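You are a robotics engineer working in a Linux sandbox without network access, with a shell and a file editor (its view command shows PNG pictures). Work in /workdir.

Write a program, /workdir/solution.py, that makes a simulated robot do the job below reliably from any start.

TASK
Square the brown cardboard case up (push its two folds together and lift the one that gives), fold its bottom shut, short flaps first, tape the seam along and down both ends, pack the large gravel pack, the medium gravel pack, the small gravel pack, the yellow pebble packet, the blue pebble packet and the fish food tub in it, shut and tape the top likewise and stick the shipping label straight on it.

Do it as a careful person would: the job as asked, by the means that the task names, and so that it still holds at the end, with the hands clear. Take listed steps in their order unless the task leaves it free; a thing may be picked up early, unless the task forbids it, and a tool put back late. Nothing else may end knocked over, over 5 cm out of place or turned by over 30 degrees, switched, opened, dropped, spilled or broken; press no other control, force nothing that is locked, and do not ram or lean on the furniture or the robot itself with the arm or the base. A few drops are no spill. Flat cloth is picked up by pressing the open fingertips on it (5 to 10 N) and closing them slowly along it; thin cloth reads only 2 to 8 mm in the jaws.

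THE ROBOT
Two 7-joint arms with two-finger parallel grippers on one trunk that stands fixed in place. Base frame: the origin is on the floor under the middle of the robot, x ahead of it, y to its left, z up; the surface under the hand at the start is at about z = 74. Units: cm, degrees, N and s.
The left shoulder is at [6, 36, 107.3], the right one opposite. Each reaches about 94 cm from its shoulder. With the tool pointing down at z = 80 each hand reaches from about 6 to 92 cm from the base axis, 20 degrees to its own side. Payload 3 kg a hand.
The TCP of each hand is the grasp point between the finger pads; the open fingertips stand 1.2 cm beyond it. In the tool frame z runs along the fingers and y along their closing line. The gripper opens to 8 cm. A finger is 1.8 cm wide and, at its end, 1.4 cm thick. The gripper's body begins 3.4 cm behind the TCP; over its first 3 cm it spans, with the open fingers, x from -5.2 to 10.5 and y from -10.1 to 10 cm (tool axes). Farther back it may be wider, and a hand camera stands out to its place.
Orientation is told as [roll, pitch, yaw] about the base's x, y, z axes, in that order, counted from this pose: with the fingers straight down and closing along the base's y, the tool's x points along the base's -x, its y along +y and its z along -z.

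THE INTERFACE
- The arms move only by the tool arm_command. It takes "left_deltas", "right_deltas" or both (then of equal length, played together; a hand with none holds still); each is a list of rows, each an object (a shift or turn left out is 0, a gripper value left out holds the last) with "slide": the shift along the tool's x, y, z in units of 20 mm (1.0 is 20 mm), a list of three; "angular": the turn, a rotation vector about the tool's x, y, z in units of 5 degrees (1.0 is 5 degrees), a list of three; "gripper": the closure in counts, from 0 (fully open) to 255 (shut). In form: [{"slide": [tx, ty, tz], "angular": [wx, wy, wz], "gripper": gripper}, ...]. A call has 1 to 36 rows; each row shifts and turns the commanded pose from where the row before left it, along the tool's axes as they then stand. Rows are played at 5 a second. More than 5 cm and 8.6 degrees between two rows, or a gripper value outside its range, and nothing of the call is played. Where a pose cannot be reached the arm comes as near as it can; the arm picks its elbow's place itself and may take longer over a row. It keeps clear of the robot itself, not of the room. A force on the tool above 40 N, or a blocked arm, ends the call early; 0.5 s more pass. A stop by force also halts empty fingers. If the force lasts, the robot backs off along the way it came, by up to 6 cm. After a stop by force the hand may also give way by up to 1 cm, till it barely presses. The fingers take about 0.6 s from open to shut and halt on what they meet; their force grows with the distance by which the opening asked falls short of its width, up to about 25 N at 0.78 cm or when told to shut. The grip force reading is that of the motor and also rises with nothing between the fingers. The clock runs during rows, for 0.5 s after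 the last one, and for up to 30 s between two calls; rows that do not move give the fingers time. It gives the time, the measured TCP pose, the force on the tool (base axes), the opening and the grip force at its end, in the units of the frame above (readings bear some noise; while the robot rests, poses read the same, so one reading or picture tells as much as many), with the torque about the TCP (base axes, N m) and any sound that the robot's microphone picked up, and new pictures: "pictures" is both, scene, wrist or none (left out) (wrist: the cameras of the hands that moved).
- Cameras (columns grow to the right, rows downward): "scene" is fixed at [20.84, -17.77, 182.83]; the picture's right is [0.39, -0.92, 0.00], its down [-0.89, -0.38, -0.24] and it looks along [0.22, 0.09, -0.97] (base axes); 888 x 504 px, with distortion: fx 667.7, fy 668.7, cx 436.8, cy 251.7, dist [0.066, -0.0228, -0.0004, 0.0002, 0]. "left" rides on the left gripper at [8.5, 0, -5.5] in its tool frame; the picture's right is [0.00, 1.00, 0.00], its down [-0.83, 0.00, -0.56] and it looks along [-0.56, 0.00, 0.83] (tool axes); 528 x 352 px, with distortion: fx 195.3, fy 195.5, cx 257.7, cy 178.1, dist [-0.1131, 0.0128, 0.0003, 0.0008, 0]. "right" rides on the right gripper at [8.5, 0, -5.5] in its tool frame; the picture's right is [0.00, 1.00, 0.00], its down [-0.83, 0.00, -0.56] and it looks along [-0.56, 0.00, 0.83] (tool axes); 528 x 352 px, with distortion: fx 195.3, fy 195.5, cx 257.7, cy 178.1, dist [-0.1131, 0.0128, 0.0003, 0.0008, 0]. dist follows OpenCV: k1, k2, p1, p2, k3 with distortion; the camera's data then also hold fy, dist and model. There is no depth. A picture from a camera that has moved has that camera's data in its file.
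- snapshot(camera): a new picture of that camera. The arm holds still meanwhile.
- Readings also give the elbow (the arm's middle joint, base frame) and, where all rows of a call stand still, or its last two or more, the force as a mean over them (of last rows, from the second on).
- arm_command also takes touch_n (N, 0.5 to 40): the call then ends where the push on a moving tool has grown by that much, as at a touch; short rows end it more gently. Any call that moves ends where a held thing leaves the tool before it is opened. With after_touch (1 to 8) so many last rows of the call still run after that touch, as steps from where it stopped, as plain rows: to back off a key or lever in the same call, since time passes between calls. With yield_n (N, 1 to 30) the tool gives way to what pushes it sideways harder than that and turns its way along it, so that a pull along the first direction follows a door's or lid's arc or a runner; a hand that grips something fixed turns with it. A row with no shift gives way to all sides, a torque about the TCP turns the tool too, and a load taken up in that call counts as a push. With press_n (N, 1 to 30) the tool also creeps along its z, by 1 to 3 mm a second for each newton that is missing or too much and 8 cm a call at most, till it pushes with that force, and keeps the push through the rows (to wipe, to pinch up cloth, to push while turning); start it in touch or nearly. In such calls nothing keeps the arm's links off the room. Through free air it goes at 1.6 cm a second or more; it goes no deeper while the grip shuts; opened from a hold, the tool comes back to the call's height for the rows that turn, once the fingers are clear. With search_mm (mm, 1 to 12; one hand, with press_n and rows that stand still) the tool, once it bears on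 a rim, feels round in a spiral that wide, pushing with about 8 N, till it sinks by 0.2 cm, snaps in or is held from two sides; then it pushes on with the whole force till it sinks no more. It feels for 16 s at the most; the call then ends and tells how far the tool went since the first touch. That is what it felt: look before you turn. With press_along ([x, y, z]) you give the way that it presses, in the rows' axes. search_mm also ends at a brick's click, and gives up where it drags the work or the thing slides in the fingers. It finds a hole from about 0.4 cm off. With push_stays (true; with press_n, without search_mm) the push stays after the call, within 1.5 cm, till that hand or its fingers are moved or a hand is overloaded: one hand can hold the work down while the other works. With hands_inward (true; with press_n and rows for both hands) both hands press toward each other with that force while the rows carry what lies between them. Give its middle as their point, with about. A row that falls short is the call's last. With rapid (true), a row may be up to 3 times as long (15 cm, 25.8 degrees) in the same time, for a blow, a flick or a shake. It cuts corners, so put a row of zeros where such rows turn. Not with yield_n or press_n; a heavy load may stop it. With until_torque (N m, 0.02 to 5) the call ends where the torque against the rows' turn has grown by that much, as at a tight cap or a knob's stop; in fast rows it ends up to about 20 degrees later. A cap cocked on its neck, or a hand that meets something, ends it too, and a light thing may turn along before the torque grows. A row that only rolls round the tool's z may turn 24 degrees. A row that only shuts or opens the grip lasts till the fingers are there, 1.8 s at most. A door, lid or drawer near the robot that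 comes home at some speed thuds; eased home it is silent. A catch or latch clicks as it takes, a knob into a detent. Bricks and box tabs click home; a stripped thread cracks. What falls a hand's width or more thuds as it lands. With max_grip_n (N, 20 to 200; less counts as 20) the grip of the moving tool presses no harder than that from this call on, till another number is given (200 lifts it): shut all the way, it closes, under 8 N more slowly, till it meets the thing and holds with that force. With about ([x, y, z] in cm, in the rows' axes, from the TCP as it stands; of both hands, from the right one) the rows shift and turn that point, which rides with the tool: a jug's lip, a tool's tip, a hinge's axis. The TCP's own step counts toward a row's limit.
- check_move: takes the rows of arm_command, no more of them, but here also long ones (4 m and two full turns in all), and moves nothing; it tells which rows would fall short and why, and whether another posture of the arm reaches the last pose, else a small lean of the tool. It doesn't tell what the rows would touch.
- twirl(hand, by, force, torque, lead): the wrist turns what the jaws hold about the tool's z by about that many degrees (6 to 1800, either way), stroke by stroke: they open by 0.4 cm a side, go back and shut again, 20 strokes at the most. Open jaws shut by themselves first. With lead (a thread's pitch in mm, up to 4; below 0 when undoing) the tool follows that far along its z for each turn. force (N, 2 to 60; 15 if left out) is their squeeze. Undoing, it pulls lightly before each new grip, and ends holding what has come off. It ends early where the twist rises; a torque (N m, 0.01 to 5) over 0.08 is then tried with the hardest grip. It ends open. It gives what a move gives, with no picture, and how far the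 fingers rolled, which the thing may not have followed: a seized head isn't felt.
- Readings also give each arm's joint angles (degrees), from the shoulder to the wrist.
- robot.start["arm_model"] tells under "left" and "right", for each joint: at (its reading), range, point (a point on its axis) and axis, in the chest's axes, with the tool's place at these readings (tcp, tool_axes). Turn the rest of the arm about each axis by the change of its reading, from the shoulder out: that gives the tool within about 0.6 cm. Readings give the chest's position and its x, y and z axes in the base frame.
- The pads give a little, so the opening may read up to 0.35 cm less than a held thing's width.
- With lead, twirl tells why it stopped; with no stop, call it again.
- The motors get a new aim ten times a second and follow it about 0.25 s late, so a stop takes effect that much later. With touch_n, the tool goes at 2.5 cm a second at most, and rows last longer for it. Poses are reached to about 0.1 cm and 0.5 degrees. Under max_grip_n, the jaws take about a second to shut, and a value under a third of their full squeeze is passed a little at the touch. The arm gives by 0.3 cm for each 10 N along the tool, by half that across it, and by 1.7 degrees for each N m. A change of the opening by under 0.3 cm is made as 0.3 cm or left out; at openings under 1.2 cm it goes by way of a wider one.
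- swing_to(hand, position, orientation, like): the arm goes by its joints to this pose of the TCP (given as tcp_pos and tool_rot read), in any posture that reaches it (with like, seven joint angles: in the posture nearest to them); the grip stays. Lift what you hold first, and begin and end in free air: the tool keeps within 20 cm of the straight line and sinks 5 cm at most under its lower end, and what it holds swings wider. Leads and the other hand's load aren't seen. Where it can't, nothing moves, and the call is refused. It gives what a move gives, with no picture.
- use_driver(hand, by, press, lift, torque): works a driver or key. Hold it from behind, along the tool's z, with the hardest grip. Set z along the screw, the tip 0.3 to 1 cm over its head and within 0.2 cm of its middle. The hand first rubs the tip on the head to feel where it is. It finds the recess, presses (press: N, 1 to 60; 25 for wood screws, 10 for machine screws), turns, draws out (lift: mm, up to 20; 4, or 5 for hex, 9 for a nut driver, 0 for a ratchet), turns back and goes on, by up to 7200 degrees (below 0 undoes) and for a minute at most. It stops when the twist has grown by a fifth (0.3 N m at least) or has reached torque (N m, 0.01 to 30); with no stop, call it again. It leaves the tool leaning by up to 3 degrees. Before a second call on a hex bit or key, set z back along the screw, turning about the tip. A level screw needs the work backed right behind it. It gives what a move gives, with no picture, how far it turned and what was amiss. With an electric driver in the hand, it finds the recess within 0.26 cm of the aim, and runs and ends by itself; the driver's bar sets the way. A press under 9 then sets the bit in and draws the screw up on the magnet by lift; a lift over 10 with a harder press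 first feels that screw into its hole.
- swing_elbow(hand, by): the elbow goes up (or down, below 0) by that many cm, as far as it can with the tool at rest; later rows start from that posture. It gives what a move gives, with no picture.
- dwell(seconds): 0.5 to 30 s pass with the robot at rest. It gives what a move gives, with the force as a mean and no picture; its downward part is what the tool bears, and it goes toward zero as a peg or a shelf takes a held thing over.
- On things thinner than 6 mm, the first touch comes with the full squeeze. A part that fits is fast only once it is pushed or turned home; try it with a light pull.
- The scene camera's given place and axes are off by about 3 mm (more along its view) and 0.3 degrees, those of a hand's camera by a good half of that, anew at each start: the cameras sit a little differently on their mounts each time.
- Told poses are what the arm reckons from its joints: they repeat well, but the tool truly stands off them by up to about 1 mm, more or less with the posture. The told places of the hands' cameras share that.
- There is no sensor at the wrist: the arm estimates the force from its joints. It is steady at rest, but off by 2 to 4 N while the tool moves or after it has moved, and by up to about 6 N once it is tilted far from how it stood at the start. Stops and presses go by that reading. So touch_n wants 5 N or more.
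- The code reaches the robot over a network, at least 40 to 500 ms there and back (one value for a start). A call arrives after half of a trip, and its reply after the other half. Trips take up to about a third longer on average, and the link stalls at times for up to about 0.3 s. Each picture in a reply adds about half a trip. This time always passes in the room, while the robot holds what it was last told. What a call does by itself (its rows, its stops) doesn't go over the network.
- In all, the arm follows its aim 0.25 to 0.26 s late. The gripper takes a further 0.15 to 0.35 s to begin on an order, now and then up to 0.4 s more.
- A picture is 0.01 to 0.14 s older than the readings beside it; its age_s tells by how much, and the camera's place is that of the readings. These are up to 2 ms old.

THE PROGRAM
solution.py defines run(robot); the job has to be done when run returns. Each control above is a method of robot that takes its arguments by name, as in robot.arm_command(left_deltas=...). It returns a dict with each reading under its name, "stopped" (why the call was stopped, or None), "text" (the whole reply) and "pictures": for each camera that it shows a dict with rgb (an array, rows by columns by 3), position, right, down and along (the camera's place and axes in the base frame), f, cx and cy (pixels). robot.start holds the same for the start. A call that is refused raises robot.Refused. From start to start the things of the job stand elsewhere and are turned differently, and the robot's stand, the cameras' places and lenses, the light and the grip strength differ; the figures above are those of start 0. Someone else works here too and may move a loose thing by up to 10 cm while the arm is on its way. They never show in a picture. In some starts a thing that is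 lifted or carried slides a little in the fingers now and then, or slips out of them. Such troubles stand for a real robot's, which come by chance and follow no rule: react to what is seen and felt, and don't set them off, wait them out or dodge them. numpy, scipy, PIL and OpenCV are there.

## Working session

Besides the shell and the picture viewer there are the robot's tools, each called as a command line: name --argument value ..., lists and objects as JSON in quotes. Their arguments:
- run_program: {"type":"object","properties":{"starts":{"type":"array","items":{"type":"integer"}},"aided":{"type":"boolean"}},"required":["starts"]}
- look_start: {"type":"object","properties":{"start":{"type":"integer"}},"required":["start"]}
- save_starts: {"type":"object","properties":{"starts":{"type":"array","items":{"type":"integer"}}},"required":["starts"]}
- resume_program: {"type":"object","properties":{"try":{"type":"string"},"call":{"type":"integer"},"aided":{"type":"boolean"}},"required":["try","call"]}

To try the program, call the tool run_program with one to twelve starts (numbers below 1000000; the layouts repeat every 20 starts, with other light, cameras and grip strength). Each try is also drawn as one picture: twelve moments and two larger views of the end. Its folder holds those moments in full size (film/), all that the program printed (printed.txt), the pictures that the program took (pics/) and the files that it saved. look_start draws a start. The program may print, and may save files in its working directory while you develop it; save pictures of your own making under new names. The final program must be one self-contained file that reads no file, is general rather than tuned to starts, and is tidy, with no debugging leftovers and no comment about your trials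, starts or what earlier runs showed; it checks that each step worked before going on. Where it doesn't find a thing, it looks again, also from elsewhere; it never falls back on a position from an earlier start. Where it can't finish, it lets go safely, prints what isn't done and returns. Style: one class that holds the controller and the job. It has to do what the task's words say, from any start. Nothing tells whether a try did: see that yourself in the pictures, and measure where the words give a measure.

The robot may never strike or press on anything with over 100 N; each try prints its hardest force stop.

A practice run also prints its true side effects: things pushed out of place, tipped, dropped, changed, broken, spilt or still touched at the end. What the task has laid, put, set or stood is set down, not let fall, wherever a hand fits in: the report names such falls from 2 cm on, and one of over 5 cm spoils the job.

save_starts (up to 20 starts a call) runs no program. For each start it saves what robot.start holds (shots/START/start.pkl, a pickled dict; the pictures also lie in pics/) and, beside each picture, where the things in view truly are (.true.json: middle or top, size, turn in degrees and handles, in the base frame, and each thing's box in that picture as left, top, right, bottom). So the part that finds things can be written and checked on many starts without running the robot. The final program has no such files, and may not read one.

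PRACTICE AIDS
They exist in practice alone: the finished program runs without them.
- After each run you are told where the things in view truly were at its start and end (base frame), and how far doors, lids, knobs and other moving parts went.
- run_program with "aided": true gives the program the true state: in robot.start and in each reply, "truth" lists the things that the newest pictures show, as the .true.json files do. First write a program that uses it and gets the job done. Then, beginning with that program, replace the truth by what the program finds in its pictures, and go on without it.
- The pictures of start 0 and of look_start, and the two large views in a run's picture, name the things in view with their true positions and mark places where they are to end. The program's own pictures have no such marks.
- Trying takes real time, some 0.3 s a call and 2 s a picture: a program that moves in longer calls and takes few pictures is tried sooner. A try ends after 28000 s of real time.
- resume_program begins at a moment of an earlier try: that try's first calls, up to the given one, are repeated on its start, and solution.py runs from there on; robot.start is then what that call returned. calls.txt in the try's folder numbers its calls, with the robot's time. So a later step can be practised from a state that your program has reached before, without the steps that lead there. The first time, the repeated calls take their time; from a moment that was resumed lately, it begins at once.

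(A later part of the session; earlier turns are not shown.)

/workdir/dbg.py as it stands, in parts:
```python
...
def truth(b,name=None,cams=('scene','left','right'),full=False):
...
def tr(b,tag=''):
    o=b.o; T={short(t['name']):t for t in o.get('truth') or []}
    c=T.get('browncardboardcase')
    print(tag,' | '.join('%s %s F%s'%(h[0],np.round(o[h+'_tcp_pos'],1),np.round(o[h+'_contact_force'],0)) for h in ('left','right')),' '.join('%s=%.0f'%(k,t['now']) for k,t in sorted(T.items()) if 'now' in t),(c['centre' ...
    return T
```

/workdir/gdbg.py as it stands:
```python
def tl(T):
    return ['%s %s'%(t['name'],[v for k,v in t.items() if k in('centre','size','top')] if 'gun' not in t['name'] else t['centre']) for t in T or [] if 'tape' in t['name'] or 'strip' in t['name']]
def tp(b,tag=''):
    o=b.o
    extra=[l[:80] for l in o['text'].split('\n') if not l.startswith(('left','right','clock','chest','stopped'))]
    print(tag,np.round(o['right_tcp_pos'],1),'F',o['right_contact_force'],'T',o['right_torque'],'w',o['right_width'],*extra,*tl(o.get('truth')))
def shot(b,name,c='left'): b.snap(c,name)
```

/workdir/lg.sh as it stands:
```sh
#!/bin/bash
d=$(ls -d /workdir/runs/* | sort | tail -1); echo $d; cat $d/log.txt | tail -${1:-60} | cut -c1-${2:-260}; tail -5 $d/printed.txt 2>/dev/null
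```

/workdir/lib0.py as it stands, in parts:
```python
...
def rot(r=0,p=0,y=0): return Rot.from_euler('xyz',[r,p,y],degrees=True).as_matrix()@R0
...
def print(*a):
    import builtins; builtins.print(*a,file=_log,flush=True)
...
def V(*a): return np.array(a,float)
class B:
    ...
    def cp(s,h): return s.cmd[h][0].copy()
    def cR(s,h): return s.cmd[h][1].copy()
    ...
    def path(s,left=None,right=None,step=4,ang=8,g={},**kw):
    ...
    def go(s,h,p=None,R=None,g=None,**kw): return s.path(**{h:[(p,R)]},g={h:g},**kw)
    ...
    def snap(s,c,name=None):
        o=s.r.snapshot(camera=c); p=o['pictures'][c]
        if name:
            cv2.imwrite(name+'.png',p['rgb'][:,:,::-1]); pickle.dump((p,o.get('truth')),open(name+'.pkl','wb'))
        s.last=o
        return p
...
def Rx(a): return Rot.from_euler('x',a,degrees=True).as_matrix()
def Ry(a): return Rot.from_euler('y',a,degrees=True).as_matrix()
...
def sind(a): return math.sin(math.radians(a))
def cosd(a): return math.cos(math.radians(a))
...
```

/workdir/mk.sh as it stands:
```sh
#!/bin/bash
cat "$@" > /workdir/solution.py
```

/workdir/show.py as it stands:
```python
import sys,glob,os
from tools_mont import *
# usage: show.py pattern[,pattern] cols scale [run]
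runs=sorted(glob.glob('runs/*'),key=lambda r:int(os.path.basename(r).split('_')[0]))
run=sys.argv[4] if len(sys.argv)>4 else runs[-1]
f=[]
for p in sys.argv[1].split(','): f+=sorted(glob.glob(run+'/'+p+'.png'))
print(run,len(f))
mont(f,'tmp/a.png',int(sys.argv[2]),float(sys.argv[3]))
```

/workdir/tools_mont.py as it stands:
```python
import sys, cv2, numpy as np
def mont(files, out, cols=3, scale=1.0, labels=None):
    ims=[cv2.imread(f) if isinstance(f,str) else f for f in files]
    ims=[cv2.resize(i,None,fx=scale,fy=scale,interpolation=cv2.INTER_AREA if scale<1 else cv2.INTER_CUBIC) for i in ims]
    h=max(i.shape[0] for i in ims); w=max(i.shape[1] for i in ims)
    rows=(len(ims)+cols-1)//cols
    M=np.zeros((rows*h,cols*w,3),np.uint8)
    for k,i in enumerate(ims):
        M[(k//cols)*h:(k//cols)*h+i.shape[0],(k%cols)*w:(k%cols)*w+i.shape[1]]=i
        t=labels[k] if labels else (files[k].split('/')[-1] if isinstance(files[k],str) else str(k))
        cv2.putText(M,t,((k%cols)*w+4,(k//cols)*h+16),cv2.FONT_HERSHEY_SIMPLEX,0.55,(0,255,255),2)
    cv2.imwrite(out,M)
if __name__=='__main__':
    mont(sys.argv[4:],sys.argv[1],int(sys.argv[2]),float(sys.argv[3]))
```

View /workdir/tmp/a.png

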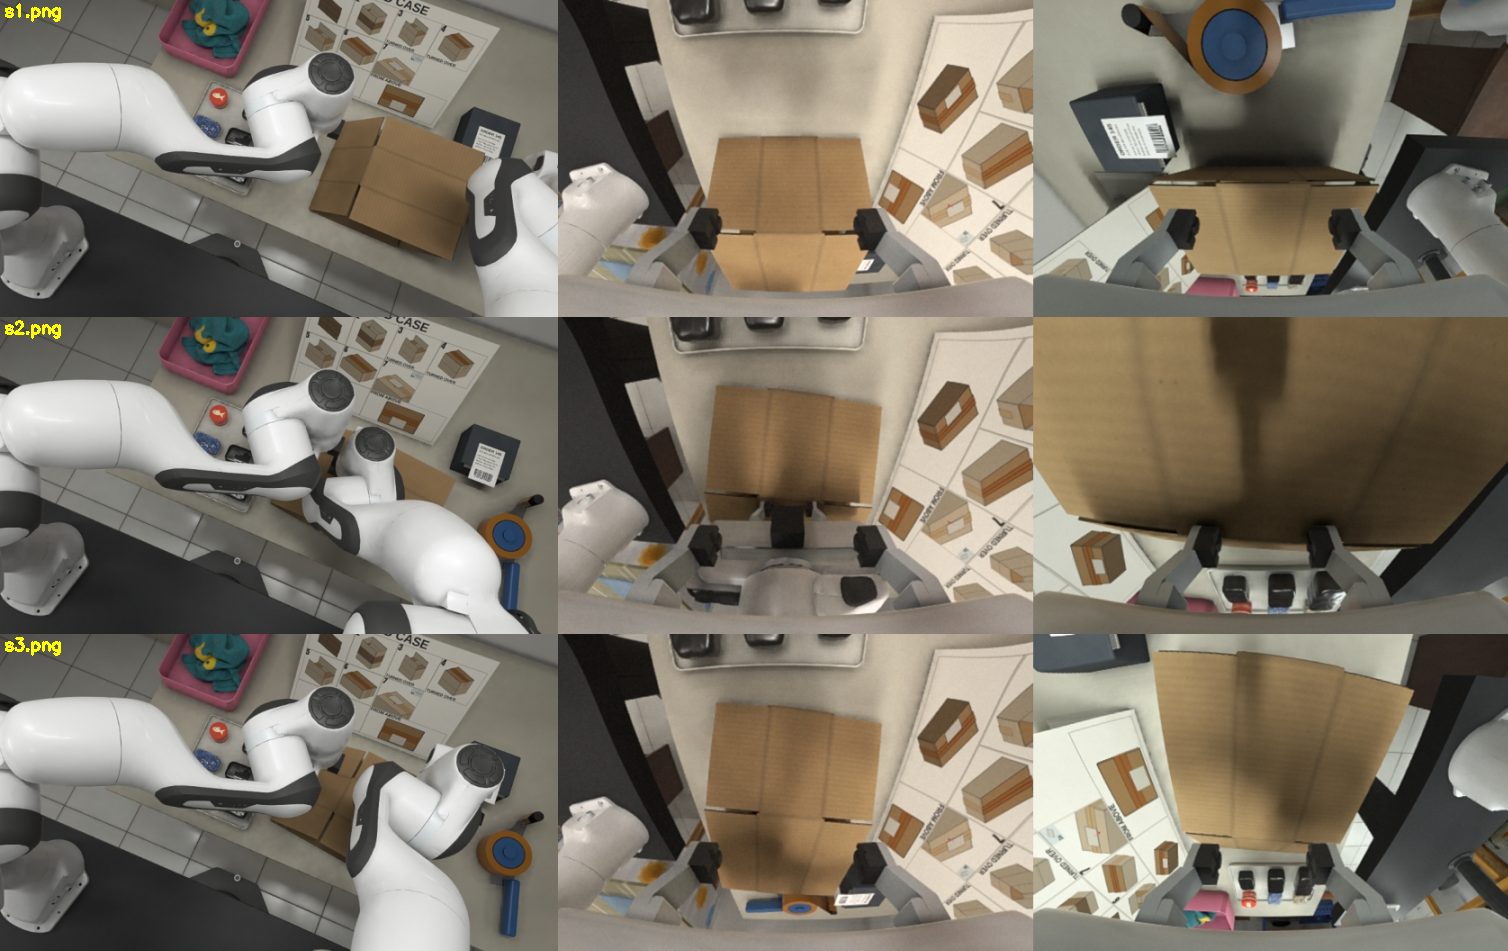

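```bash
cd /workdir; cat > e8.py <<'E'
def ramp(t,a,b): return min(1,max(0,(t-a)/(b-a)))
def square(b,X,yl,yr,yend,tmax=150):
    r0=8
    def rh(tip,rho): R=Rx(rho)@rot(); return tip-R@V(0,-4,1.2),R
    p,R=rh(V(X,yr-1.2,74.32),r0)
    b.path(left=[(V(X,yl+1.2,95),rot(0,0,-90))],right=[(p+V(0,0,15),R)])
    b.path(left=[(V(X,yl+1.2,75.35),None)],right=[(p,None)],step=1.5)
    b.snap('scene')
    b.go('right',p+V(0,5,0),touch_n=8,step=0.3); tr(b)
    b.path(left=[(b.cp('left')+V(0,-0.6,0),None)],right=[(b.cp('right')+V(0,0.4,0),None)],step=0.3); tr(b)
    cl=V(0,-0.9,-0.8)
    q=b.cp('left')+cl; tip0=b.cp('right')+b.cR('right')@V(0,-4,1.2); pre=tip0[1]-(q[1]-40); print('pre',pre)
    def poses(t):
        L=q+V(0,ramp(t,10,55)*(yend-q[1]),0); ll=28*ramp(t,45,72)
        rho=r0+7*ramp(t,15,50); dep=0.55+(8*sind(rho)-0.25-0.55)*ramp(t,10,60)
        y=L[1]-24-16*cosd(t)+pre*(1-0.8*ramp(t,8,30)); z=74.3+16*sind(t)
        dy=dep*math.tan(math.radians(rho)) if t<90-rho else dep*cosd(t)/sind(t)
        return (L-Rx(-ll)@cl,Rx(-ll)@rot(0,0,-90)),rh(V(X,y+dy,z-dep),rho)
    def sweep(ts,both=True,dz=0,**k):
        P=[poses(t) for t in ts]
        b.path(left=[a for a,_ in P] if both else None,right=[(p+V(0,0,dz),R) for _,(p,R) in P],step=0.7,**k); return tr(b,ts[-1])
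    for ts in ([4,6,9,12],[16,20,25,30],[35,40,45,50],[55,60,65,70],[75,78]): sweep(ts)
    sweep([78],dz=-0.2)
    b.path(left=[(b.cp('left')+V(0,2,2),None),(b.cp('left')+V(0,6,12),None),(V(X-5,yl+20,100),rot(0,0,-90))],step=3); tr(b,'left off')
    for t in (85,90,100,110,120,130,140,tmax): sweep([t-4,t],False,dz=-0.2*(1-ramp(t,100,120)))
    truth(b,'s1')
    for t in (140,130,120,110,100): sweep([t+4,t],False,dz=0.3)
    b.go('right',b.cp('right')+V(0,-1.5,1.5),step=0.5); tr(b)
    b.go('right',b.cp('right')+V(0,-3,6),step=1); tr(b)
def run(robot):
    b=B(robot)
    square(b,49,-8,-48,-20)
    truth(b,'s2',full=True)
E
./mk.sh lib0.py dbg.py gdbg.py e8.py
```

```text
(no output)
```

run_program --starts '[0]' --aided true

```text
start 0: the program ran to its end; ended at 50 s after 33 calls; force stops 0; side effects: none; picture: runs/017_start0/film.png
truly, at the start (base frame, cm): large gravel pack middle [37.7, 2.0, 76.3], turned -92.0 degrees; brown cardboard case inside top [44.5, -20.0, 82.3], turned -90.0 degrees; medium gravel pack middle [46.0, 2.0, 76.0], turned -89.0 degrees; small gravel pack middle [54.3, 2.0, 75.8], turned -86.0 degrees; yellow pebble packet middle [37.7, 12.7, 75.7], turned -88.0 degrees; blue pebble packet middle [46.0, 12.7, 75.7], turned -93.0 degrees; fish food tub middle [54.3, 12.7, 76.3], turned -90.0 degrees; shipping label middle [66.5, -55.0, 81.5], turned -90.0 degrees; brown cardboard case back wall middle [49.0, -36.0, 75.0], turned to 178.0 degrees (shut 90.0, open 0.0); brown cardboard case back bottom flap middle [40.0, -36.0, 75.0], turned to 0.0 degrees (shut 90.0, open 0.0); brown cardboard case back top flap middle [58.0, -36.0, 75.0], turned to 0.0 degrees (shut 90.0, open 0.0); order tray middle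 [46.0, 6.5, 74.6], turned -90.0 degrees; brown cardboard case front bottom flap middle [40.0, -20.0, 74.1], turned to 0.0 degrees (shut 90.0, open 0.0); brown cardboard case front top flap middle [58.0, -20.0, 74.1], turned to 0.0 degrees (shut 90.0, open 0.0); brown cardboard case left bottom flap middle [40.3, -16.0, 74.8], turned to 0.0 degrees (shut 90.0, open 0.0); brown cardboard case left wall middle [49.0, -16.0, 74.8], turned to 2.0 degrees (shut 90.0, open 0.0)
truly, at the end (base frame, cm): brown cardboard case middle [49.0, -23.8, 74.1], turned -90.0 degrees; large gravel pack middle [37.7, 2.0, 76.3], turned -92.0 degrees; brown cardboard case inside top [44.6, -23.8, 82.3], turned -90.0 degrees; medium gravel pack middle [46.0, 2.0, 76.0], turned -89.0 degrees; small gravel pack middle [54.3, 2.0, 75.8], turned -86.0 degrees; yellow pebble packet middle [37.7, 12.7, 75.7], turned -88.0 degrees; blue pebble packet middle [46.0, 12.7, 75.7], turned -93.0 degrees; fish food tub middle [54.3, 12.7, 76.3], turned -90.0 degrees; shipping label middle [66.5, -55.0, 81.5], turned -90.0 degrees; brown cardboard case back wall middle [49.1, -38.8, 80.0], turned to 159.9 degrees (shut 90.0, open 0.0); brown cardboard case back bottom flap middle [40.0, -38.8, 80.0], turned to 0.1 degrees (shut 90.0, open 0.0); brown cardboard case back top flap middle [58.1, -38.8, 80.0], turned to 0.1 degrees (shut 90.0, open 0.0); brown cardboard case right bottom flap middle [40.4, -43.4, 76.9], turned to -0.1 degrees (shut 90.0, open 0.0); order tray middle [46.0, 6.5, 74.6], turned -90.0 degrees; brown cardboard case left wall middle [49.0, -19.2, 77.2], turned to 20.1 degrees (shut 90.0, open 0.0); brown cardboard case front bottom flap middle [40.0, -23.8, 74.2], turned to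 0.1 degrees (shut 90.0, open 0.0)
truly, parts that move: brown cardboard case back wall turns from 90 (shut) to 0 (open) degrees: 178 at the start, 99.6 to 178 on the way, 159.9 at the end; brown cardboard case back bottom flap turns from 90 (shut) to 0 (open) degrees: 0 at the start, 0 to 0.1 on the way, 0.1 at the end; brown cardboard case back top flap turns from 90 (shut) to 0 (open) degrees: 0 at the start, 0 to 0.1 on the way, 0.1 at the end; brown cardboard case front bottom flap turns from 90 (shut) to 0 (open) degrees: 0 at the start, 0 to 0.2 on the way, 0.1 at the end; brown cardboard case front top flap turns from 90 (shut) to 0 (open) degrees: 0 at the start, 0 to 0 on the way, 0 at the end; brown cardboard case left bottom flap turns from 90 (shut) to 0 (open) degrees: 0 at the start, 0 to 0 on the way, -0 at the end; brown cardboard case left wall turns from 90 (shut) to 0 (open) degrees: 2 at the start, 2 to 80.4 on the way, 20.1 at the end; brown cardboard case left top flap turns from 90 (shut) to 0 (open) degrees: 0 at the start, 0 to 0 on the way, -0 at the end
```

```bash
cd /workdir; ./lg.sh 80 220 | sed 's/[a-z][BT]=0 //g'; python3 show.py 's?' 1 0.8
```

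```text
/workdir/runs/017_start0
  stopped: stopped in row 9 (right hand): the force on the tool changed by as much as was asked; the commanded pose now l
 l [49.  -6.5 75.4] F[-1.  0.  1.] | r [ 49.  -43.6  76. ] F[ 1. -0.  1.] bW=178 lW=2 
 l [49.1 -6.7 75.3] F[-2. 11.  4.] | r [ 49.1 -43.6  76.1] F[  1. -11.  -0.] bW=178 lW=2 
pre 1.3468511611442295
12 l [49.1 -7.1 75.3] F[-2. 14.  3.] | r [ 49.  -43.9  78.9] F[  1. -10.  -0.] bW=178 lW=2 
30 l [ 49.2 -11.6  75.2] F[-1. 19.  6.] | r [ 49.  -47.9  83.6] F[  2. -13.   2.] bW=178 lW=2 
50 l [ 49.1 -17.4  75.3] F[-2.  5.  2.] | r [ 49.  -48.9  87.2] F[ 2. -2.  0.] bW=129 lW=51 
70 l [ 49.2 -18.4  75.5] F[-3.  8. 12.] | r [ 49.  -45.4  90. ] F[ 3. -5.  6.] bW=108 lW=72 
78 l [ 49.2 -18.4  75.5] F[-6. 11. 14.] | r [ 49.  -43.3  90.6] F[ 1. -5.  5.] bW=100 lW=80 
78 l [ 49.2 -18.3  75.5] F[-6. 11. 14.] | r [ 49.  -43.3  90.6] F[ 0. -6. 10.] bW=100 lW=80 
left off l [ 44.   12.2 100. ] F[ 0. -1.  0.] | r [ 49.  -43.2  90.1] F[ 1.  0. -0.] bW=158 lW=22 
85 l [ 44.   12.2 100.1] F[-1. -1.  1.] | r [ 49.  -41.4  90.4] F[ 0. -1.  1.] bW=158 lB=-0 lW=22 
90 l [ 44.   12.2 100.1] F[-1. -1.  1.] | r [ 49.  -40.2  90.5] F[-0. -1.  0.] bW=158 lB=-0 lT=-0 lW=22 
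100 l [ 44.1  12.2 100.1] F[-1. -1.  1.] | r [ 49.  -37.8  90.3] F[ 0. -1.  1.] bW=158 lB=-0 lT=-0 lW=22 
110 l [ 44.1  12.2 100.1] F[-1. -1.  1.] | r [ 49.  -35.4  89.6] F[ 1. -1.  0.] bW=158 lB=-0 lT=-0 lW=22 
120 l [ 44.1  12.2 100.1] F[-2. -0.  1.] | r [ 49.  -33.3  88.6] F[ 1. -1.  1.] bW=158 lB=-0 lT=-0 lW=22 
130 l [ 44.   12.2 100.1] F[-2. -1.  1.] | r [ 49.  -31.4  87. ] F[ 1. -1.  1.] bW=158 lB=-0 lT=-0 lW=22 
140 l [ 44.   12.2 100.1] F[-2. -1.  1.] | r [ 49.  -30.1  85. ] F[ 0. -0.  2.] bW=158 lB=-0 lT=-0 lW=22 
150 l [ 44.1  12.2 100.1] F[-2. -1.  1.] | r [ 49.  -29.5  82.8] F[ 1. -0.  2.] bW=160 lB=-0 lT=-0 lW=20 
   s1 bW=160 lB=-0 lW=20 ('browncardboardcase', [49.0, -23.8, 74.1], -90.0, 0) ('inside', [44.6, -23.8, 82.3], -90.0, None)
140 l [ 44.1  12.2 100. ] F[-1. -1.  1.] | r [ 48.9 -30.2  85.4] F[1. 1. 0.] bW=160 lB=-0 lW=20 ([49.0, -23.8, 74.1], -90.0, 0)
130 l [ 44.1  12.2 100. ] F[-0. -0.  1.] | r [ 49.  -31.4  87.3] F[ 1.  1. -0.] bW=160 lW=20 rB=-0 ([49.0, -23.8, 74.1], -90.0, 0)
120 l [ 44.1  12.2 100. ] F[-1. -1. -0.] | r [ 49.  -33.3  88.9] F[1. 1. 0.] bW=160 lW=20 rB=-0 ([49.0, -23.8, 74.1], -90.0, 0)
110 l [ 44.   12.2 100.1] F[-2. -1.  0.] | r [ 49.  -35.4  90. ] F[0. 0. 1.] bW=160 lW=20 rB=-0 ([49.0, -23.8, 74.1], -90.0, 0)
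100 l [ 44.1  12.2 100. ] F[-1. -1.  0.] | r [ 49.  -37.8  90.8] F[-0.  1.  1.] bW=160 lW=20 rB=-0 ([49.0, -23.8, 74.1], -90.0, 0)
 l [ 44.1  12.2 100. ] F[ 0. -2.  0.] | r [ 49.  -39.3  92.3] F[ 1.  2. -0.] bW=160 lW=20 rB=-0 ([49.0, -23.8, 74.1], -90.0, 0)
 l [ 44.1  12.2 100. ] F[ 0. -2.  0.] | r [ 49.  -42.3  98.3] F[ 1. -0. -0.] bW=160 lW=20 rB=-0 ([49.0, -23.8, 74.1], -90.0, 0)
   s2 bW=160 lW=20 rB=-0 ('browncardboardcase', [49.0, -23.8, 74.1], -90.0, 0) ('inside', [44.6, -23.8, 82.3], -90.0, None)
      bB [40.0, -38.8, 80.0] [0.0, -1.0, 0.0] [44.1, -38.8, 80.0]
      bT [58.1, -38.8, 80.0] [0.0, 1.0, 0.0] [54.0, -38.8, 80.0]
      bW [49.1, -38.8, 80.0] [-1.0, 0.0, 0.0] [49.1, -50.8, 79.8]
      fB [40.0, -23.8, 74.2] [0.0, 1.0, 0.0] [44.1, -23.8, 74.1]
      lW [49.0, -19.2, 77.2] [-1.0, 0.0, 0.0] [49.0, -26.8, 79.8]
      rB [40.4, -43.4, 76.9] [0.0, 0.94, -0.34] [44.4, -43.4, 76.9]
runs/017_start0 2
```

View /workdir/tmp/a.png

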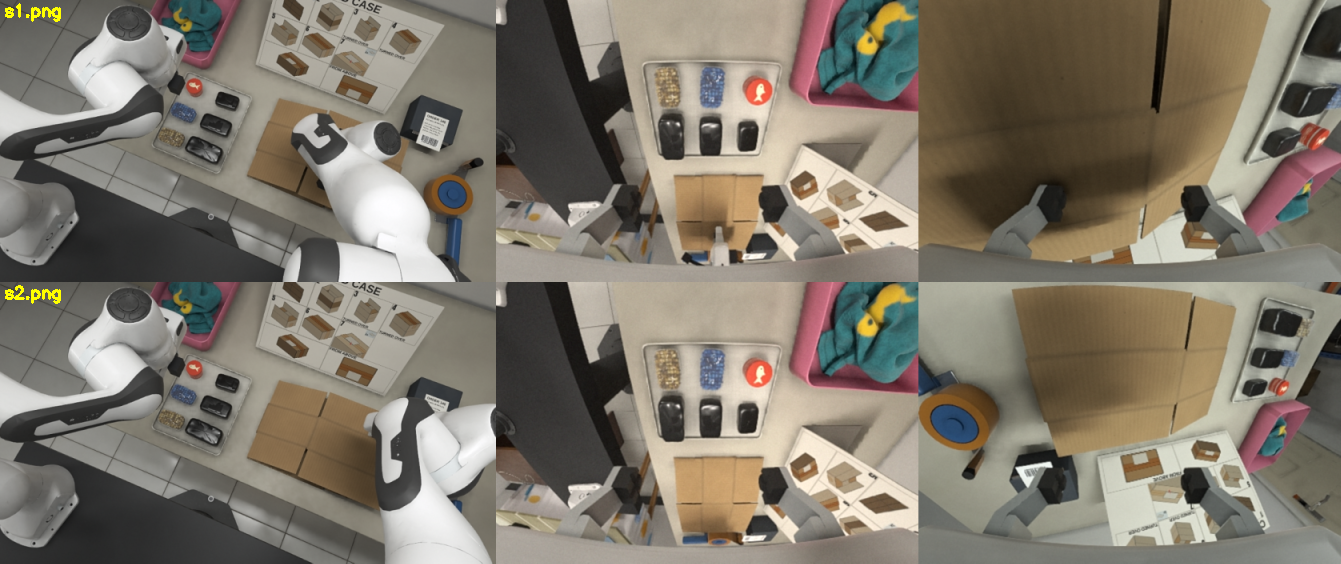

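```bash
cd /workdir; cat > e9.py <<'E'
def ramp(t,a,b): return min(1,max(0,(t-a)/(b-a)))
def overfold(b,X,y0,th,tmax):
    rho=15; dep=8*sind(rho)-0.25; ll=58; hl=5.0
    def rh(t,dy=0,dz=0):
        R=Rx(rho)@rot(); d=dep*math.tan(math.radians(rho)) if t<90-rho else dep*cosd(t)/sind(t)
        return V(X,y0-24-16*cosd(t)+d-0.15+dy,74.3+16*sind(t)-dep+dz)-R@V(0,-4,1.2),R
    def lh(t,dy=0):
        R=Rx(-ll)@rot(0,0,-90); c=V(X,y0-(hl-0.3)*cosd(t)/sind(t)+0.15/sind(t)+dy,74+hl)
        return c-R@V(-0.3,0,1.2),R
    pl,Rl=lh(th,3); pr,Rr=rh(th,-1.5,1.5)
    b.path(left=[(pl+V(0,0,12),Rl),(pl,Rl)],right=[(pr+V(0,0,8),Rr),(pr,Rr)],step=3)
    b.snap('scene')
    b.path(left=[lh(th)],right=[rh(th)],step=0.7); tr(b,'on')
    for t in (70,80,90,100,110):
        b.path(left=[lh(t-5),lh(t)],right=[rh(t-5),rh(t,0,-0.1)],step=0.7); tr(b,t)
    b.path(left=[lh(115,0.5),lh(120,3),(lh(120,6)[0]+V(0,0,2),None)],right=[rh(115,0,-.1),rh(120,0,-.1),rh(120,0,-.1)],step=0.7); tr(b,120)
    b.path(left=[(b.cp('left')+V(0,6,6),None),(V(X-5,y0+30,100),rot(0,0,-90))])
    for t in (130,140,tmax): b.path(right=[rh(t-5),rh(t)],step=0.7); tr(b,t)
    truth(b,'s1')
    for t in (140,130,120,110,100): b.path(right=[rh(t+5,0,.3),rh(t,0,.3)],step=0.7); tr(b,t)
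    b.go('right',b.cp('right')+V(0,-1.5,1.5),step=0.5); tr(b)
    b.go('right',b.cp('right')+V(0,-3,6),step=1); tr(b)
def run(robot):
    b=B(robot)
    overfold(b,49.1,-20.6,59,150)
    truth(b,'s2',full=True)
E
./mk.sh lib0.py dbg.py gdbg.py e9.py; sed -n 15,26p runs/016_start0/calls.txt | cut -c1-150
```

```text
15 32.8 s arm_command
16 34.6 s arm_command
17 36.2 s arm_command
18 37.6 s arm_command
19 39.0 s arm_command
20 42.2 s arm_command
21 42.3 s snapshot
22 42.5 s snapshot
23 42.6 s snapshot
24 44.2 s arm_command
25 45.4 s arm_command
26 46.2 s arm_command
```

resume_program --try "runs/016_start0" --call 20 --aided true

```text
start 0: the program ran to its end; ended at 77 s after 26 calls; force stops 3, the hardest at 54 N; side effects: none; picture: runs/018_start0/film.png
truly, at the start (base frame, cm): large gravel pack middle [37.7, 2.0, 76.3], turned -92.0 degrees; brown cardboard case inside top [44.5, -20.0, 82.3], turned -90.0 degrees; medium gravel pack middle [46.0, 2.0, 76.0], turned -89.0 degrees; small gravel pack middle [54.3, 2.0, 75.8], turned -86.0 degrees; yellow pebble packet middle [37.7, 12.7, 75.7], turned -88.0 degrees; blue pebble packet middle [46.0, 12.7, 75.7], turned -93.0 degrees; fish food tub middle [54.3, 12.7, 76.3], turned -90.0 degrees; shipping label middle [66.5, -55.0, 81.5], turned -90.0 degrees; brown cardboard case back wall middle [49.0, -36.0, 75.0], turned to 178.0 degrees (shut 90.0, open 0.0); brown cardboard case back bottom flap middle [40.0, -36.0, 75.0], turned to 0.0 degrees (shut 90.0, open 0.0); brown cardboard case back top flap middle [58.0, -36.0, 75.0], turned to 0.0 degrees (shut 90.0, open 0.0); order tray middle [46.0, 6.5, 74.6], turned -90.0 degrees; brown cardboard case front bottom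 flap middle [40.0, -20.0, 74.1], turned to 0.0 degrees (shut 90.0, open 0.0); brown cardboard case front top flap middle [58.0, -20.0, 74.1], turned to 0.0 degrees (shut 90.0, open 0.0); brown cardboard case left bottom flap middle [40.3, -16.0, 74.8], turned to 0.0 degrees (shut 90.0, open 0.0); brown cardboard case left wall middle [49.0, -16.0, 74.8], turned to 2.0 degrees (shut 90.0, open 0.0)
truly, at the end (base frame, cm): brown cardboard case middle [49.1, -32.1, 74.1], turned -90.0 degrees; large gravel pack middle [36.8, 4.8, 76.3], turned -82.0 degrees; medium gravel pack middle [45.0, 6.2, 76.0], turned -79.0 degrees; small gravel pack middle [53.1, 7.7, 75.8], turned -76.0 degrees; yellow pebble packet middle [34.9, 15.3, 75.7], turned -78.0 degrees; blue pebble packet middle [43.0, 16.8, 75.7], turned -83.0 degrees; fish food tub middle [51.2, 18.3, 76.3], turned -80.0 degrees; shipping label middle [66.5, -55.0, 81.5], turned -90.0 degrees; brown cardboard case back wall middle [49.1, -32.6, 90.5], turned to 91.6 degrees (shut 90.0, open 0.0); brown cardboard case back bottom flap middle [40.1, -32.6, 90.4], turned to 0.2 degrees (shut 90.0, open 0.0); brown cardboard case right wall middle [49.2, -44.5, 82.3], turned to 88.4 degrees (shut 90.0, open 0.0); brown cardboard case back top flap middle [58.2, -32.5, 90.4], turned to 0.2 degrees (shut 90.0, open 0.0); brown cardboard case right bottom flap middle [40.5, -44.5, 82.3], turned to 0.0 degrees (shut 90.0, open 0.0); brown cardboard case right top flap middle [57.9, -44.5, 82.3], turned to 0.0 degrees (shut 90.0, open 0.0); order tray middle [44.1, 10.7, 74.6], turned -80.0 degrees; brown cardboard case front bottom flap middle [40.1, -32.2, 74.2], turned to 0.1 degrees (shut 90.0, open 0.0)
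truly, parts that move: brown cardboard case back wall turns from 90 (shut) to 0 (open) degrees: 178 at the start, 45 to 178 on the way, 91.6 at the end; brown cardboard case back bottom flap turns from 90 (shut) to 0 (open) degrees: 0 at the start, 0 to 0.2 on the way, 0.2 at the end; brown cardboard case back top flap turns from 90 (shut) to 0 (open) degrees: 0 at the start, 0 to 0.2 on the way, 0.2 at the end; brown cardboard case front bottom flap turns from 90 (shut) to 0 (open) degrees: 0 at the start, 0 to 0.1 on the way, 0.1 at the end; brown cardboard case front top flap turns from 90 (shut) to 0 (open) degrees: 0 at the start, 0 to 0.1 on the way, 0.1 at the end; brown cardboard case left bottom flap turns from 90 (shut) to 0 (open) degrees: 0 at the start, 0 to 0 on the way, 0 at the end; brown cardboard case left wall turns from 90 (shut) to 0 (open) degrees: 2 at the start, 2 to 135 on the way, 135 at the end; brown cardboard case left top flap turns from 90 (shut) to 0 (open) degrees: 0 at the start, 0 to 0 on the way, 0 at the end
```

```bash
cd /workdir; ./lg.sh 80 220 | sed 's/[a-z][BT]=-\?0 //g'; python3 show.py 's?' 1 0.8
```

```text
/workdir/runs/018_start0
  stopped: stopped in row 16 (left hand): the force on the tool passed its limit at 54 N (the readings are from after the
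on l [ 49.2 -22.   79.5] F[-3.  6.  6.] | r [ 49.1 -49.1  88.5] F[ 0. -4.  3.] bW=120 lW=60 ([49.1, -32.7, 74.1], -90.0, 0)
70 l [ 49.2 -20.9  79.6] F[-3.  5.  8.] | r [ 49.2 -46.4  89.8] F[ 0. -7.  5.] bW=109 lW=71 ([49.1, -32.8, 74.1], -90.0, 0)
80 l [ 49.2 -20.   79.5] F[-3.  3.  8.] | r [ 49.1 -43.8  90.6] F[ 0. -5.  6.] bW=98 lW=82 ([49.1, -33.1, 74.1], -90.0, 0)
90 l [ 49.1 -19.4  79.5] F[-3. -2.  7.] | r [ 49.1 -41.2  90.7] F[ 1. -3.  4.] bW=85 lW=95 ([49.1, -33.7, 74.1], -90.0, 0)
100 l [ 49.1 -18.6  79.5] F[-2. -2.  7.] | r [ 49.2 -38.8  90.4] F[ 1. -3.  1.] bW=74 lW=106 ([49.1, -33.9, 74.2], -90.0, 0)
110 l [ 49.2 -17.4  79.6] F[-3.  5. 10.] | r [ 49.2 -36.7  89.7] F[-0. -9.  2.] bW=66 lW=114 ([49.2, -33.6, 74.3], -90.0, 1)
120 l [ 49.1 -10.6  81.4] F[-4.  0.  2.] | r [ 49.1 -34.3  88.5] F[ 1. -1.  2.] bW=58 lW=122 ([49.1, -33.0, 74.1], -90.0, 0)
130 l [44.2  9.4 99.9] F[-0. -0.  1.] | r [ 49.1 -32.5  87. ] F[ 0. -1.  2.] bW=50 lW=130 ([49.1, -32.5, 74.1], -90.0, 0)
140 l [44.2  9.4 99.9] F[-0. -0.  1.] | r [ 49.2 -31.6  86. ] F[ -4. -11.  25.] bW=45 lW=135 ([49.3, -32.3, 74.1], -90.0, 0)
  stopped: stopped in row 3 (right hand): the force on the tool passed its limit at 53 N (the readings are from after the
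150 l [44.2  9.4 99.9] F[-2. -1.  0.] | r [ 49.4 -31.4  86.1] F[-0.  1.  7.] bW=45 lW=135 ([49.4, -32.0, 74.1], -90.0, 0)
   s1 bW=45 lW=135 rW=135 ('inside', [44.9, -32.0, 82.3], -90.0, None) ('browncardboardcase', [49.4, -32.0, 74.1], -90.0, 0)
  stopped: stopped in row 4 (right hand): the force on the tool passed its limit at 51 N (the readings are from after the
140 l [44.2  9.5 99.9] F[-1.  0.  0.] | r [ 49.5 -31.3  86. ] F[1. 2. 6.] bW=45 rW=135 ([49.4, -31.9, 74.1], -90.0, 0)
130 l [44.2  9.4 99.9] F[-0. -1.  1.] | r [ 49.  -32.5  87.2] F[1. 0. 0.] bW=51 rW=129 ([49.1, -32.2, 74.1], -90.0, 0)
120 l [44.2  9.4 99.9] F[-1. -1.  2.] | r [ 49.  -34.3  88.8] F[ 2. -0.  0.] bW=62 rW=118 ([49.1, -32.2, 74.1], -90.0, 0)
110 l [44.2  9.4 99.9] F[-1. -1.  2.] | r [ 49.  -36.4  90. ] F[2. 0. 0.] bW=72 rW=108 ([49.1, -32.1, 74.1], -90.0, 0)
100 l [44.2  9.4 99.9] F[-1. -1.  2.] | r [ 49.  -38.8  90.7] F[2. 1. 0.] bW=82 rW=98 ([49.1, -32.1, 74.1], -90.0, 0)
 l [44.2  9.4 99.9] F[ 0. -1.  1.] | r [ 49.  -40.3  92.2] F[ 1.  1. -1.] bW=88 rW=92 ([49.1, -32.1, 74.1], -90.0, 0)
 l [44.2  9.4 99.9] F[-0. -1.  1.] | r [ 49.  -43.3  98.2] F[ 0.  0. -1.] bW=92 rW=88 ([49.1, -32.1, 74.1], -90.0, 0)
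   s2 bW=92 rW=88 ('browncardboardcase', [49.1, -32.1, 74.1], -90.0, 0) ('inside', [44.6, -32.2, 82.3], -90.0, None)
      bB [40.1, -32.6, 90.4] [0.0, -1.0, 0.0] [44.1, -32.6, 90.5]
      bT [58.2, -32.5, 90.4] [0.0, 1.0, 0.0] [54.1, -32.5, 90.5]
      bW [49.1, -32.6, 90.5] [-1.0, 0.0, 0.0] [49.2, -44.6, 90.3]
      fB [40.1, -32.2, 74.2] [0.0, 1.0, 0.0] [44.1, -32.2, 74.1]
      rB [40.5, -44.5, 82.3] [0.0, 0.03, -1.0] [44.5, -44.5, 82.3]
      rT [57.9, -44.5, 82.3] [0.0, -0.03, 1.0] [53.8, -44.5, 82.3]
      rW [49.2, -44.5, 82.3] [-1.0, 0.0, 0.0] [49.2, -44.1, 74.3]
runs/018_start0 2
```

```bash
cd /workdir
cat > e10.py <<'E'
def ramp(t,a,b): return min(1,max(0,(t-a)/(b-a)))
def square(b,X,yl,yr,tmax=133):
    r0=8
    def hold(tip,rho): R=Rx(rho)@rot(); return tip-R@V(0,-4,1.2),R
    p,R=hold(V(X,yr-1.2,74.32),r0)
    b.path(left=[(V(X,yl+1.9,95),rot(0,0,-90))],right=[(p+V(0,0,15),R)])
    b.path(left=[(V(X,yl+1.9,75.35),None)],right=[(p,None)],step=1.5)
    b.snap('scene')
    b.go('right',p+V(0,5,0),touch_n=8,step=0.3); tr(b)
    b.path(left=[(b.cp('left')+V(0,-0.6,0),None)],right=[(b.cp('right')+V(0,0.4,0),None)],step=0.3); tr(b)
    yL=b.cp('left')[1]-0.9; yR=(b.cp('right')+b.cR('right')@V(0,-4,1.2))[1]; pre=yR-(yL-40); print('pre',pre)
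    def y0(t): return yL-min(14,16*(1-cosd(t)))
    def lh(t):
        ll=62*ramp(t,35,102); h=8*ramp(t,28,98); R=Rx(-ll)@rot(0,0,-90)
        c=V(X,y0(t)-max(0,h-0.45)*cosd(t)/sind(t)+0.15*ramp(t,28,40),74.15+h)
        return c-R@V(-0.9,0,1.2),R
    def rh(t,dz=0):
        rho=r0+7*ramp(t,15,50); dep=0.55+(8*sind(rho)-0.25-0.55)*ramp(t,10,60)
        y=y0(t)-24-16*cosd(t)+pre*(1-ramp(t,14,36))-0.15*ramp(t,60,80)
        dy=dep*math.tan(math.radians(rho)) if t<90-rho else dep*cosd(t)/sind(t)
        return hold(V(X,y+dy,74.3+16*sind(t)-dep+dz),rho)
    for ts in ([4,6],[8,10],[12,14],[17,20],[25,30],[35,40],[45,50],[55,60],[65,70],[75,80],[85,90],[95,100],[105]):
        b.path(left=[lh(t) for t in ts],right=[rh(t) for t in ts],step=0.7); tr(b,ts[-1])
    p=b.cp('left')
    b.path(left=[(p+V(0,2,1),None),(p+V(0,5,9),None),(V(X-5,yl+15,102),rot(0,0,-90))],step=2); tr(b,'off')
    for t in (115,125,tmax): b.path(right=[rh(t-4),rh(t)],step=0.7); tr(b,t)
    for t in (120,110,100,90,85): b.path(right=[rh(t+5,.4),rh(t,.4)],step=0.7); tr(b,t)
    b.go('right',b.cp('right')+V(0,-1,1.5),step=0.5); tr(b)
    b.go('right',b.cp('right')+V(0,-3,6),step=2); tr(b)
def roll(b,c,c1,psi0=-45,turn=90,name='r'):
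    sg=52
    def hands(c,psi,gap):
        out={}
        for h,s in (('left',1),('right',-1)):
            R=Ry(psi)@Rx(-s*sg)@rot(0,0,-90*s); out[h]=(c+V(0,s*(12.15+gap),0)-R@V(-0.9,0,1.2),R)
        return out
    def move(P,**k): b.path(left=[p['left'] for p in P],right=[p['right'] for p in P],**k)
    move([hands(c+V(0,0,14),psi0,4),hands(c,psi0,2)],g={'left':64,'right':64}); tr(b,'at')
    b.snap('scene')
    move([hands(c,psi0,-1.5)],touch_n=6,step=0.2); tr(b,'touch')
    gap=(b.cp('left')[1]-b.cp('right')[1]-(hands(c,psi0,0)['left'][0][1]-hands(c,psi0,0)['right'][0][1]))/2; print('gap',gap)
    gap-=0.35
    move([hands(c,psi0,gap)],step=0.2); tr(b,'squeeze')
    m=V(c1[0],c1[1],90.8)
    move([hands(c+V(0,0,3),psi0,gap)],step=1); tr(b,'lift')
    move([hands(m,psi0,gap)],step=2); tr(b,'lift')
    for k in range(3):
        move([hands(m,psi0+turn*(k+j/5)/3,gap) for j in range(1,6)]); tr(b,'turn')
    move([hands(c1+V(0,0,0.7),psi0+turn,gap)],step=1.5); tr(b,'low')
    move([hands(c1-V(0,0,0.2),psi0+turn,gap)],step=0.3); tr(b,'down')
    move([hands(c1,psi0+turn,0.7)],step=0.3); tr(b,'free')
    move([hands(c1,psi0+turn,3),hands(c1+V(0,0,14),psi0+turn,6)],step=3); tr(b,'away')
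def run(robot):
    b=B(robot)
    square(b,49,-8,-48)
    T=truth(b,'s1')
    c=V(*T['bW']['centre']); c[2]=82.3
    roll(b,c,V(46,-30,87))
    truth(b,'s2',full=True)
E
./mk.sh lib0.py dbg.py gdbg.py e10.py
```

```text
(no output)
```

run_program --starts '[0]' --aided true

```text
start 0: the program ran to its end; ended at 69 s after 48 calls; force stops 1, the hardest at 54 N; side effects: none; picture: runs/019_start0/film.png
truly, at the start (base frame, cm): large gravel pack middle [37.7, 2.0, 76.3], turned -92.0 degrees; brown cardboard case inside top [44.5, -20.0, 82.3], turned -90.0 degrees; medium gravel pack middle [46.0, 2.0, 76.0], turned -89.0 degrees; small gravel pack middle [54.3, 2.0, 75.8], turned -86.0 degrees; yellow pebble packet middle [37.7, 12.7, 75.7], turned -88.0 degrees; blue pebble packet middle [46.0, 12.7, 75.7], turned -93.0 degrees; fish food tub middle [54.3, 12.7, 76.3], turned -90.0 degrees; shipping label middle [66.5, -55.0, 81.5], turned -90.0 degrees; brown cardboard case back wall middle [49.0, -36.0, 75.0], turned to 178.0 degrees (shut 90.0, open 0.0); brown cardboard case back bottom flap middle [40.0, -36.0, 75.0], turned to 0.0 degrees (shut 90.0, open 0.0); brown cardboard case back top flap middle [58.0, -36.0, 75.0], turned to 0.0 degrees (shut 90.0, open 0.0); order tray middle [46.0, 6.5, 74.6], turned -90.0 degrees; brown cardboard case front bottom flap middle [40.0, -20.0, 74.1], turned to 0.0 degrees (shut 90.0, open 0.0); brown cardboard case front top flap middle [58.0, -20.0, 74.1], turned to 0.0 degrees (shut 90.0, open 0.0); brown cardboard case left bottom flap middle [40.3, -16.0, 74.8], turned to 0.0 degrees (shut 90.0, open 0.0); brown cardboard case left wall middle [49.0, -16.0, 74.8], turned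 to 2.0 degrees (shut 90.0, open 0.0)
truly, at the end (base frame, cm): brown cardboard case middle [48.0, -30.7, 74.1], turned -93.0 degrees; large gravel pack middle [37.7, 2.0, 76.3], turned -92.0 degrees; medium gravel pack middle [46.0, 2.0, 76.0], turned -89.0 degrees; yellow pebble packet middle [37.7, 12.7, 75.7], turned -88.0 degrees; blue pebble packet middle [46.0, 12.7, 75.7], turned -93.0 degrees; fish food tub middle [54.3, 12.7, 76.3], turned -90.0 degrees; shipping label middle [66.5, -55.0, 81.5], turned -90.0 degrees; brown cardboard case back wall middle [47.7, -34.5, 90.0], turned to 103.6 degrees (shut 90.0, open 0.0); brown cardboard case right wall middle [47.1, -44.7, 82.1], turned to 76.4 degrees (shut 90.0, open 0.0); brown cardboard case back bottom flap middle [38.7, -33.9, 90.0], turned to 0.2 degrees (shut 90.0, open 0.0); brown cardboard case right bottom flap middle [38.4, -44.2, 82.0], turned to -0.0 degrees (shut 90.0, open 0.0); brown cardboard case back top flap middle [56.8, -35.0, 90.0], turned to 0.1 degrees (shut 90.0, open 0.0); brown cardboard case left wall middle [48.6, -20.5, 82.1], turned to 76.4 degrees (shut 90.0, open 0.0); brown cardboard case right top flap middle [55.8, -45.3, 82.0], turned to -0.0 degrees (shut 90.0, open 0.0); brown cardboard case left bottom flap middle [39.9, -20.0, 82.1], turned to 0.0 degrees (shut 90.0, open 0.0); brown cardboard case left top flap middle [57.3, -21.0, 82.1], turned to 0.0 degrees (shut 90.0, open 0.0)
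truly, parts that move: brown cardboard case back wall turns from 90 (shut) to 0 (open) degrees: 178 at the start, 45.2 to 178 on the way, 103.6 at the end; brown cardboard case back bottom flap turns from 90 (shut) to 0 (open) degrees: 0 at the start, 0 to 0.2 on the way, 0.2 at the end; brown cardboard case back top flap turns from 90 (shut) to 0 (open) degrees: 0 at the start, 0 to 0.1 on the way, 0.1 at the end; brown cardboard case front bottom flap turns from 90 (shut) to 0 (open) degrees: 0 at the start, 0 to 0.2 on the way, 0.1 at the end; brown cardboard case front top flap turns from 90 (shut) to 0 (open) degrees: 0 at the start, 0 to 0 on the way, 0 at the end; brown cardboard case left bottom flap turns from 90 (shut) to 0 (open) degrees: 0 at the start, 0 to 0 on the way, 0 at the end; brown cardboard case left wall turns from 90 (shut) to 0 (open) degrees: 2 at the start, 2 to 134.8 on the way, 76.4 at the end; brown cardboard case left top flap turns from 90 (shut) to 0 (open) degrees: 0 at the start, 0 to 0 on the way, 0 at the end
```

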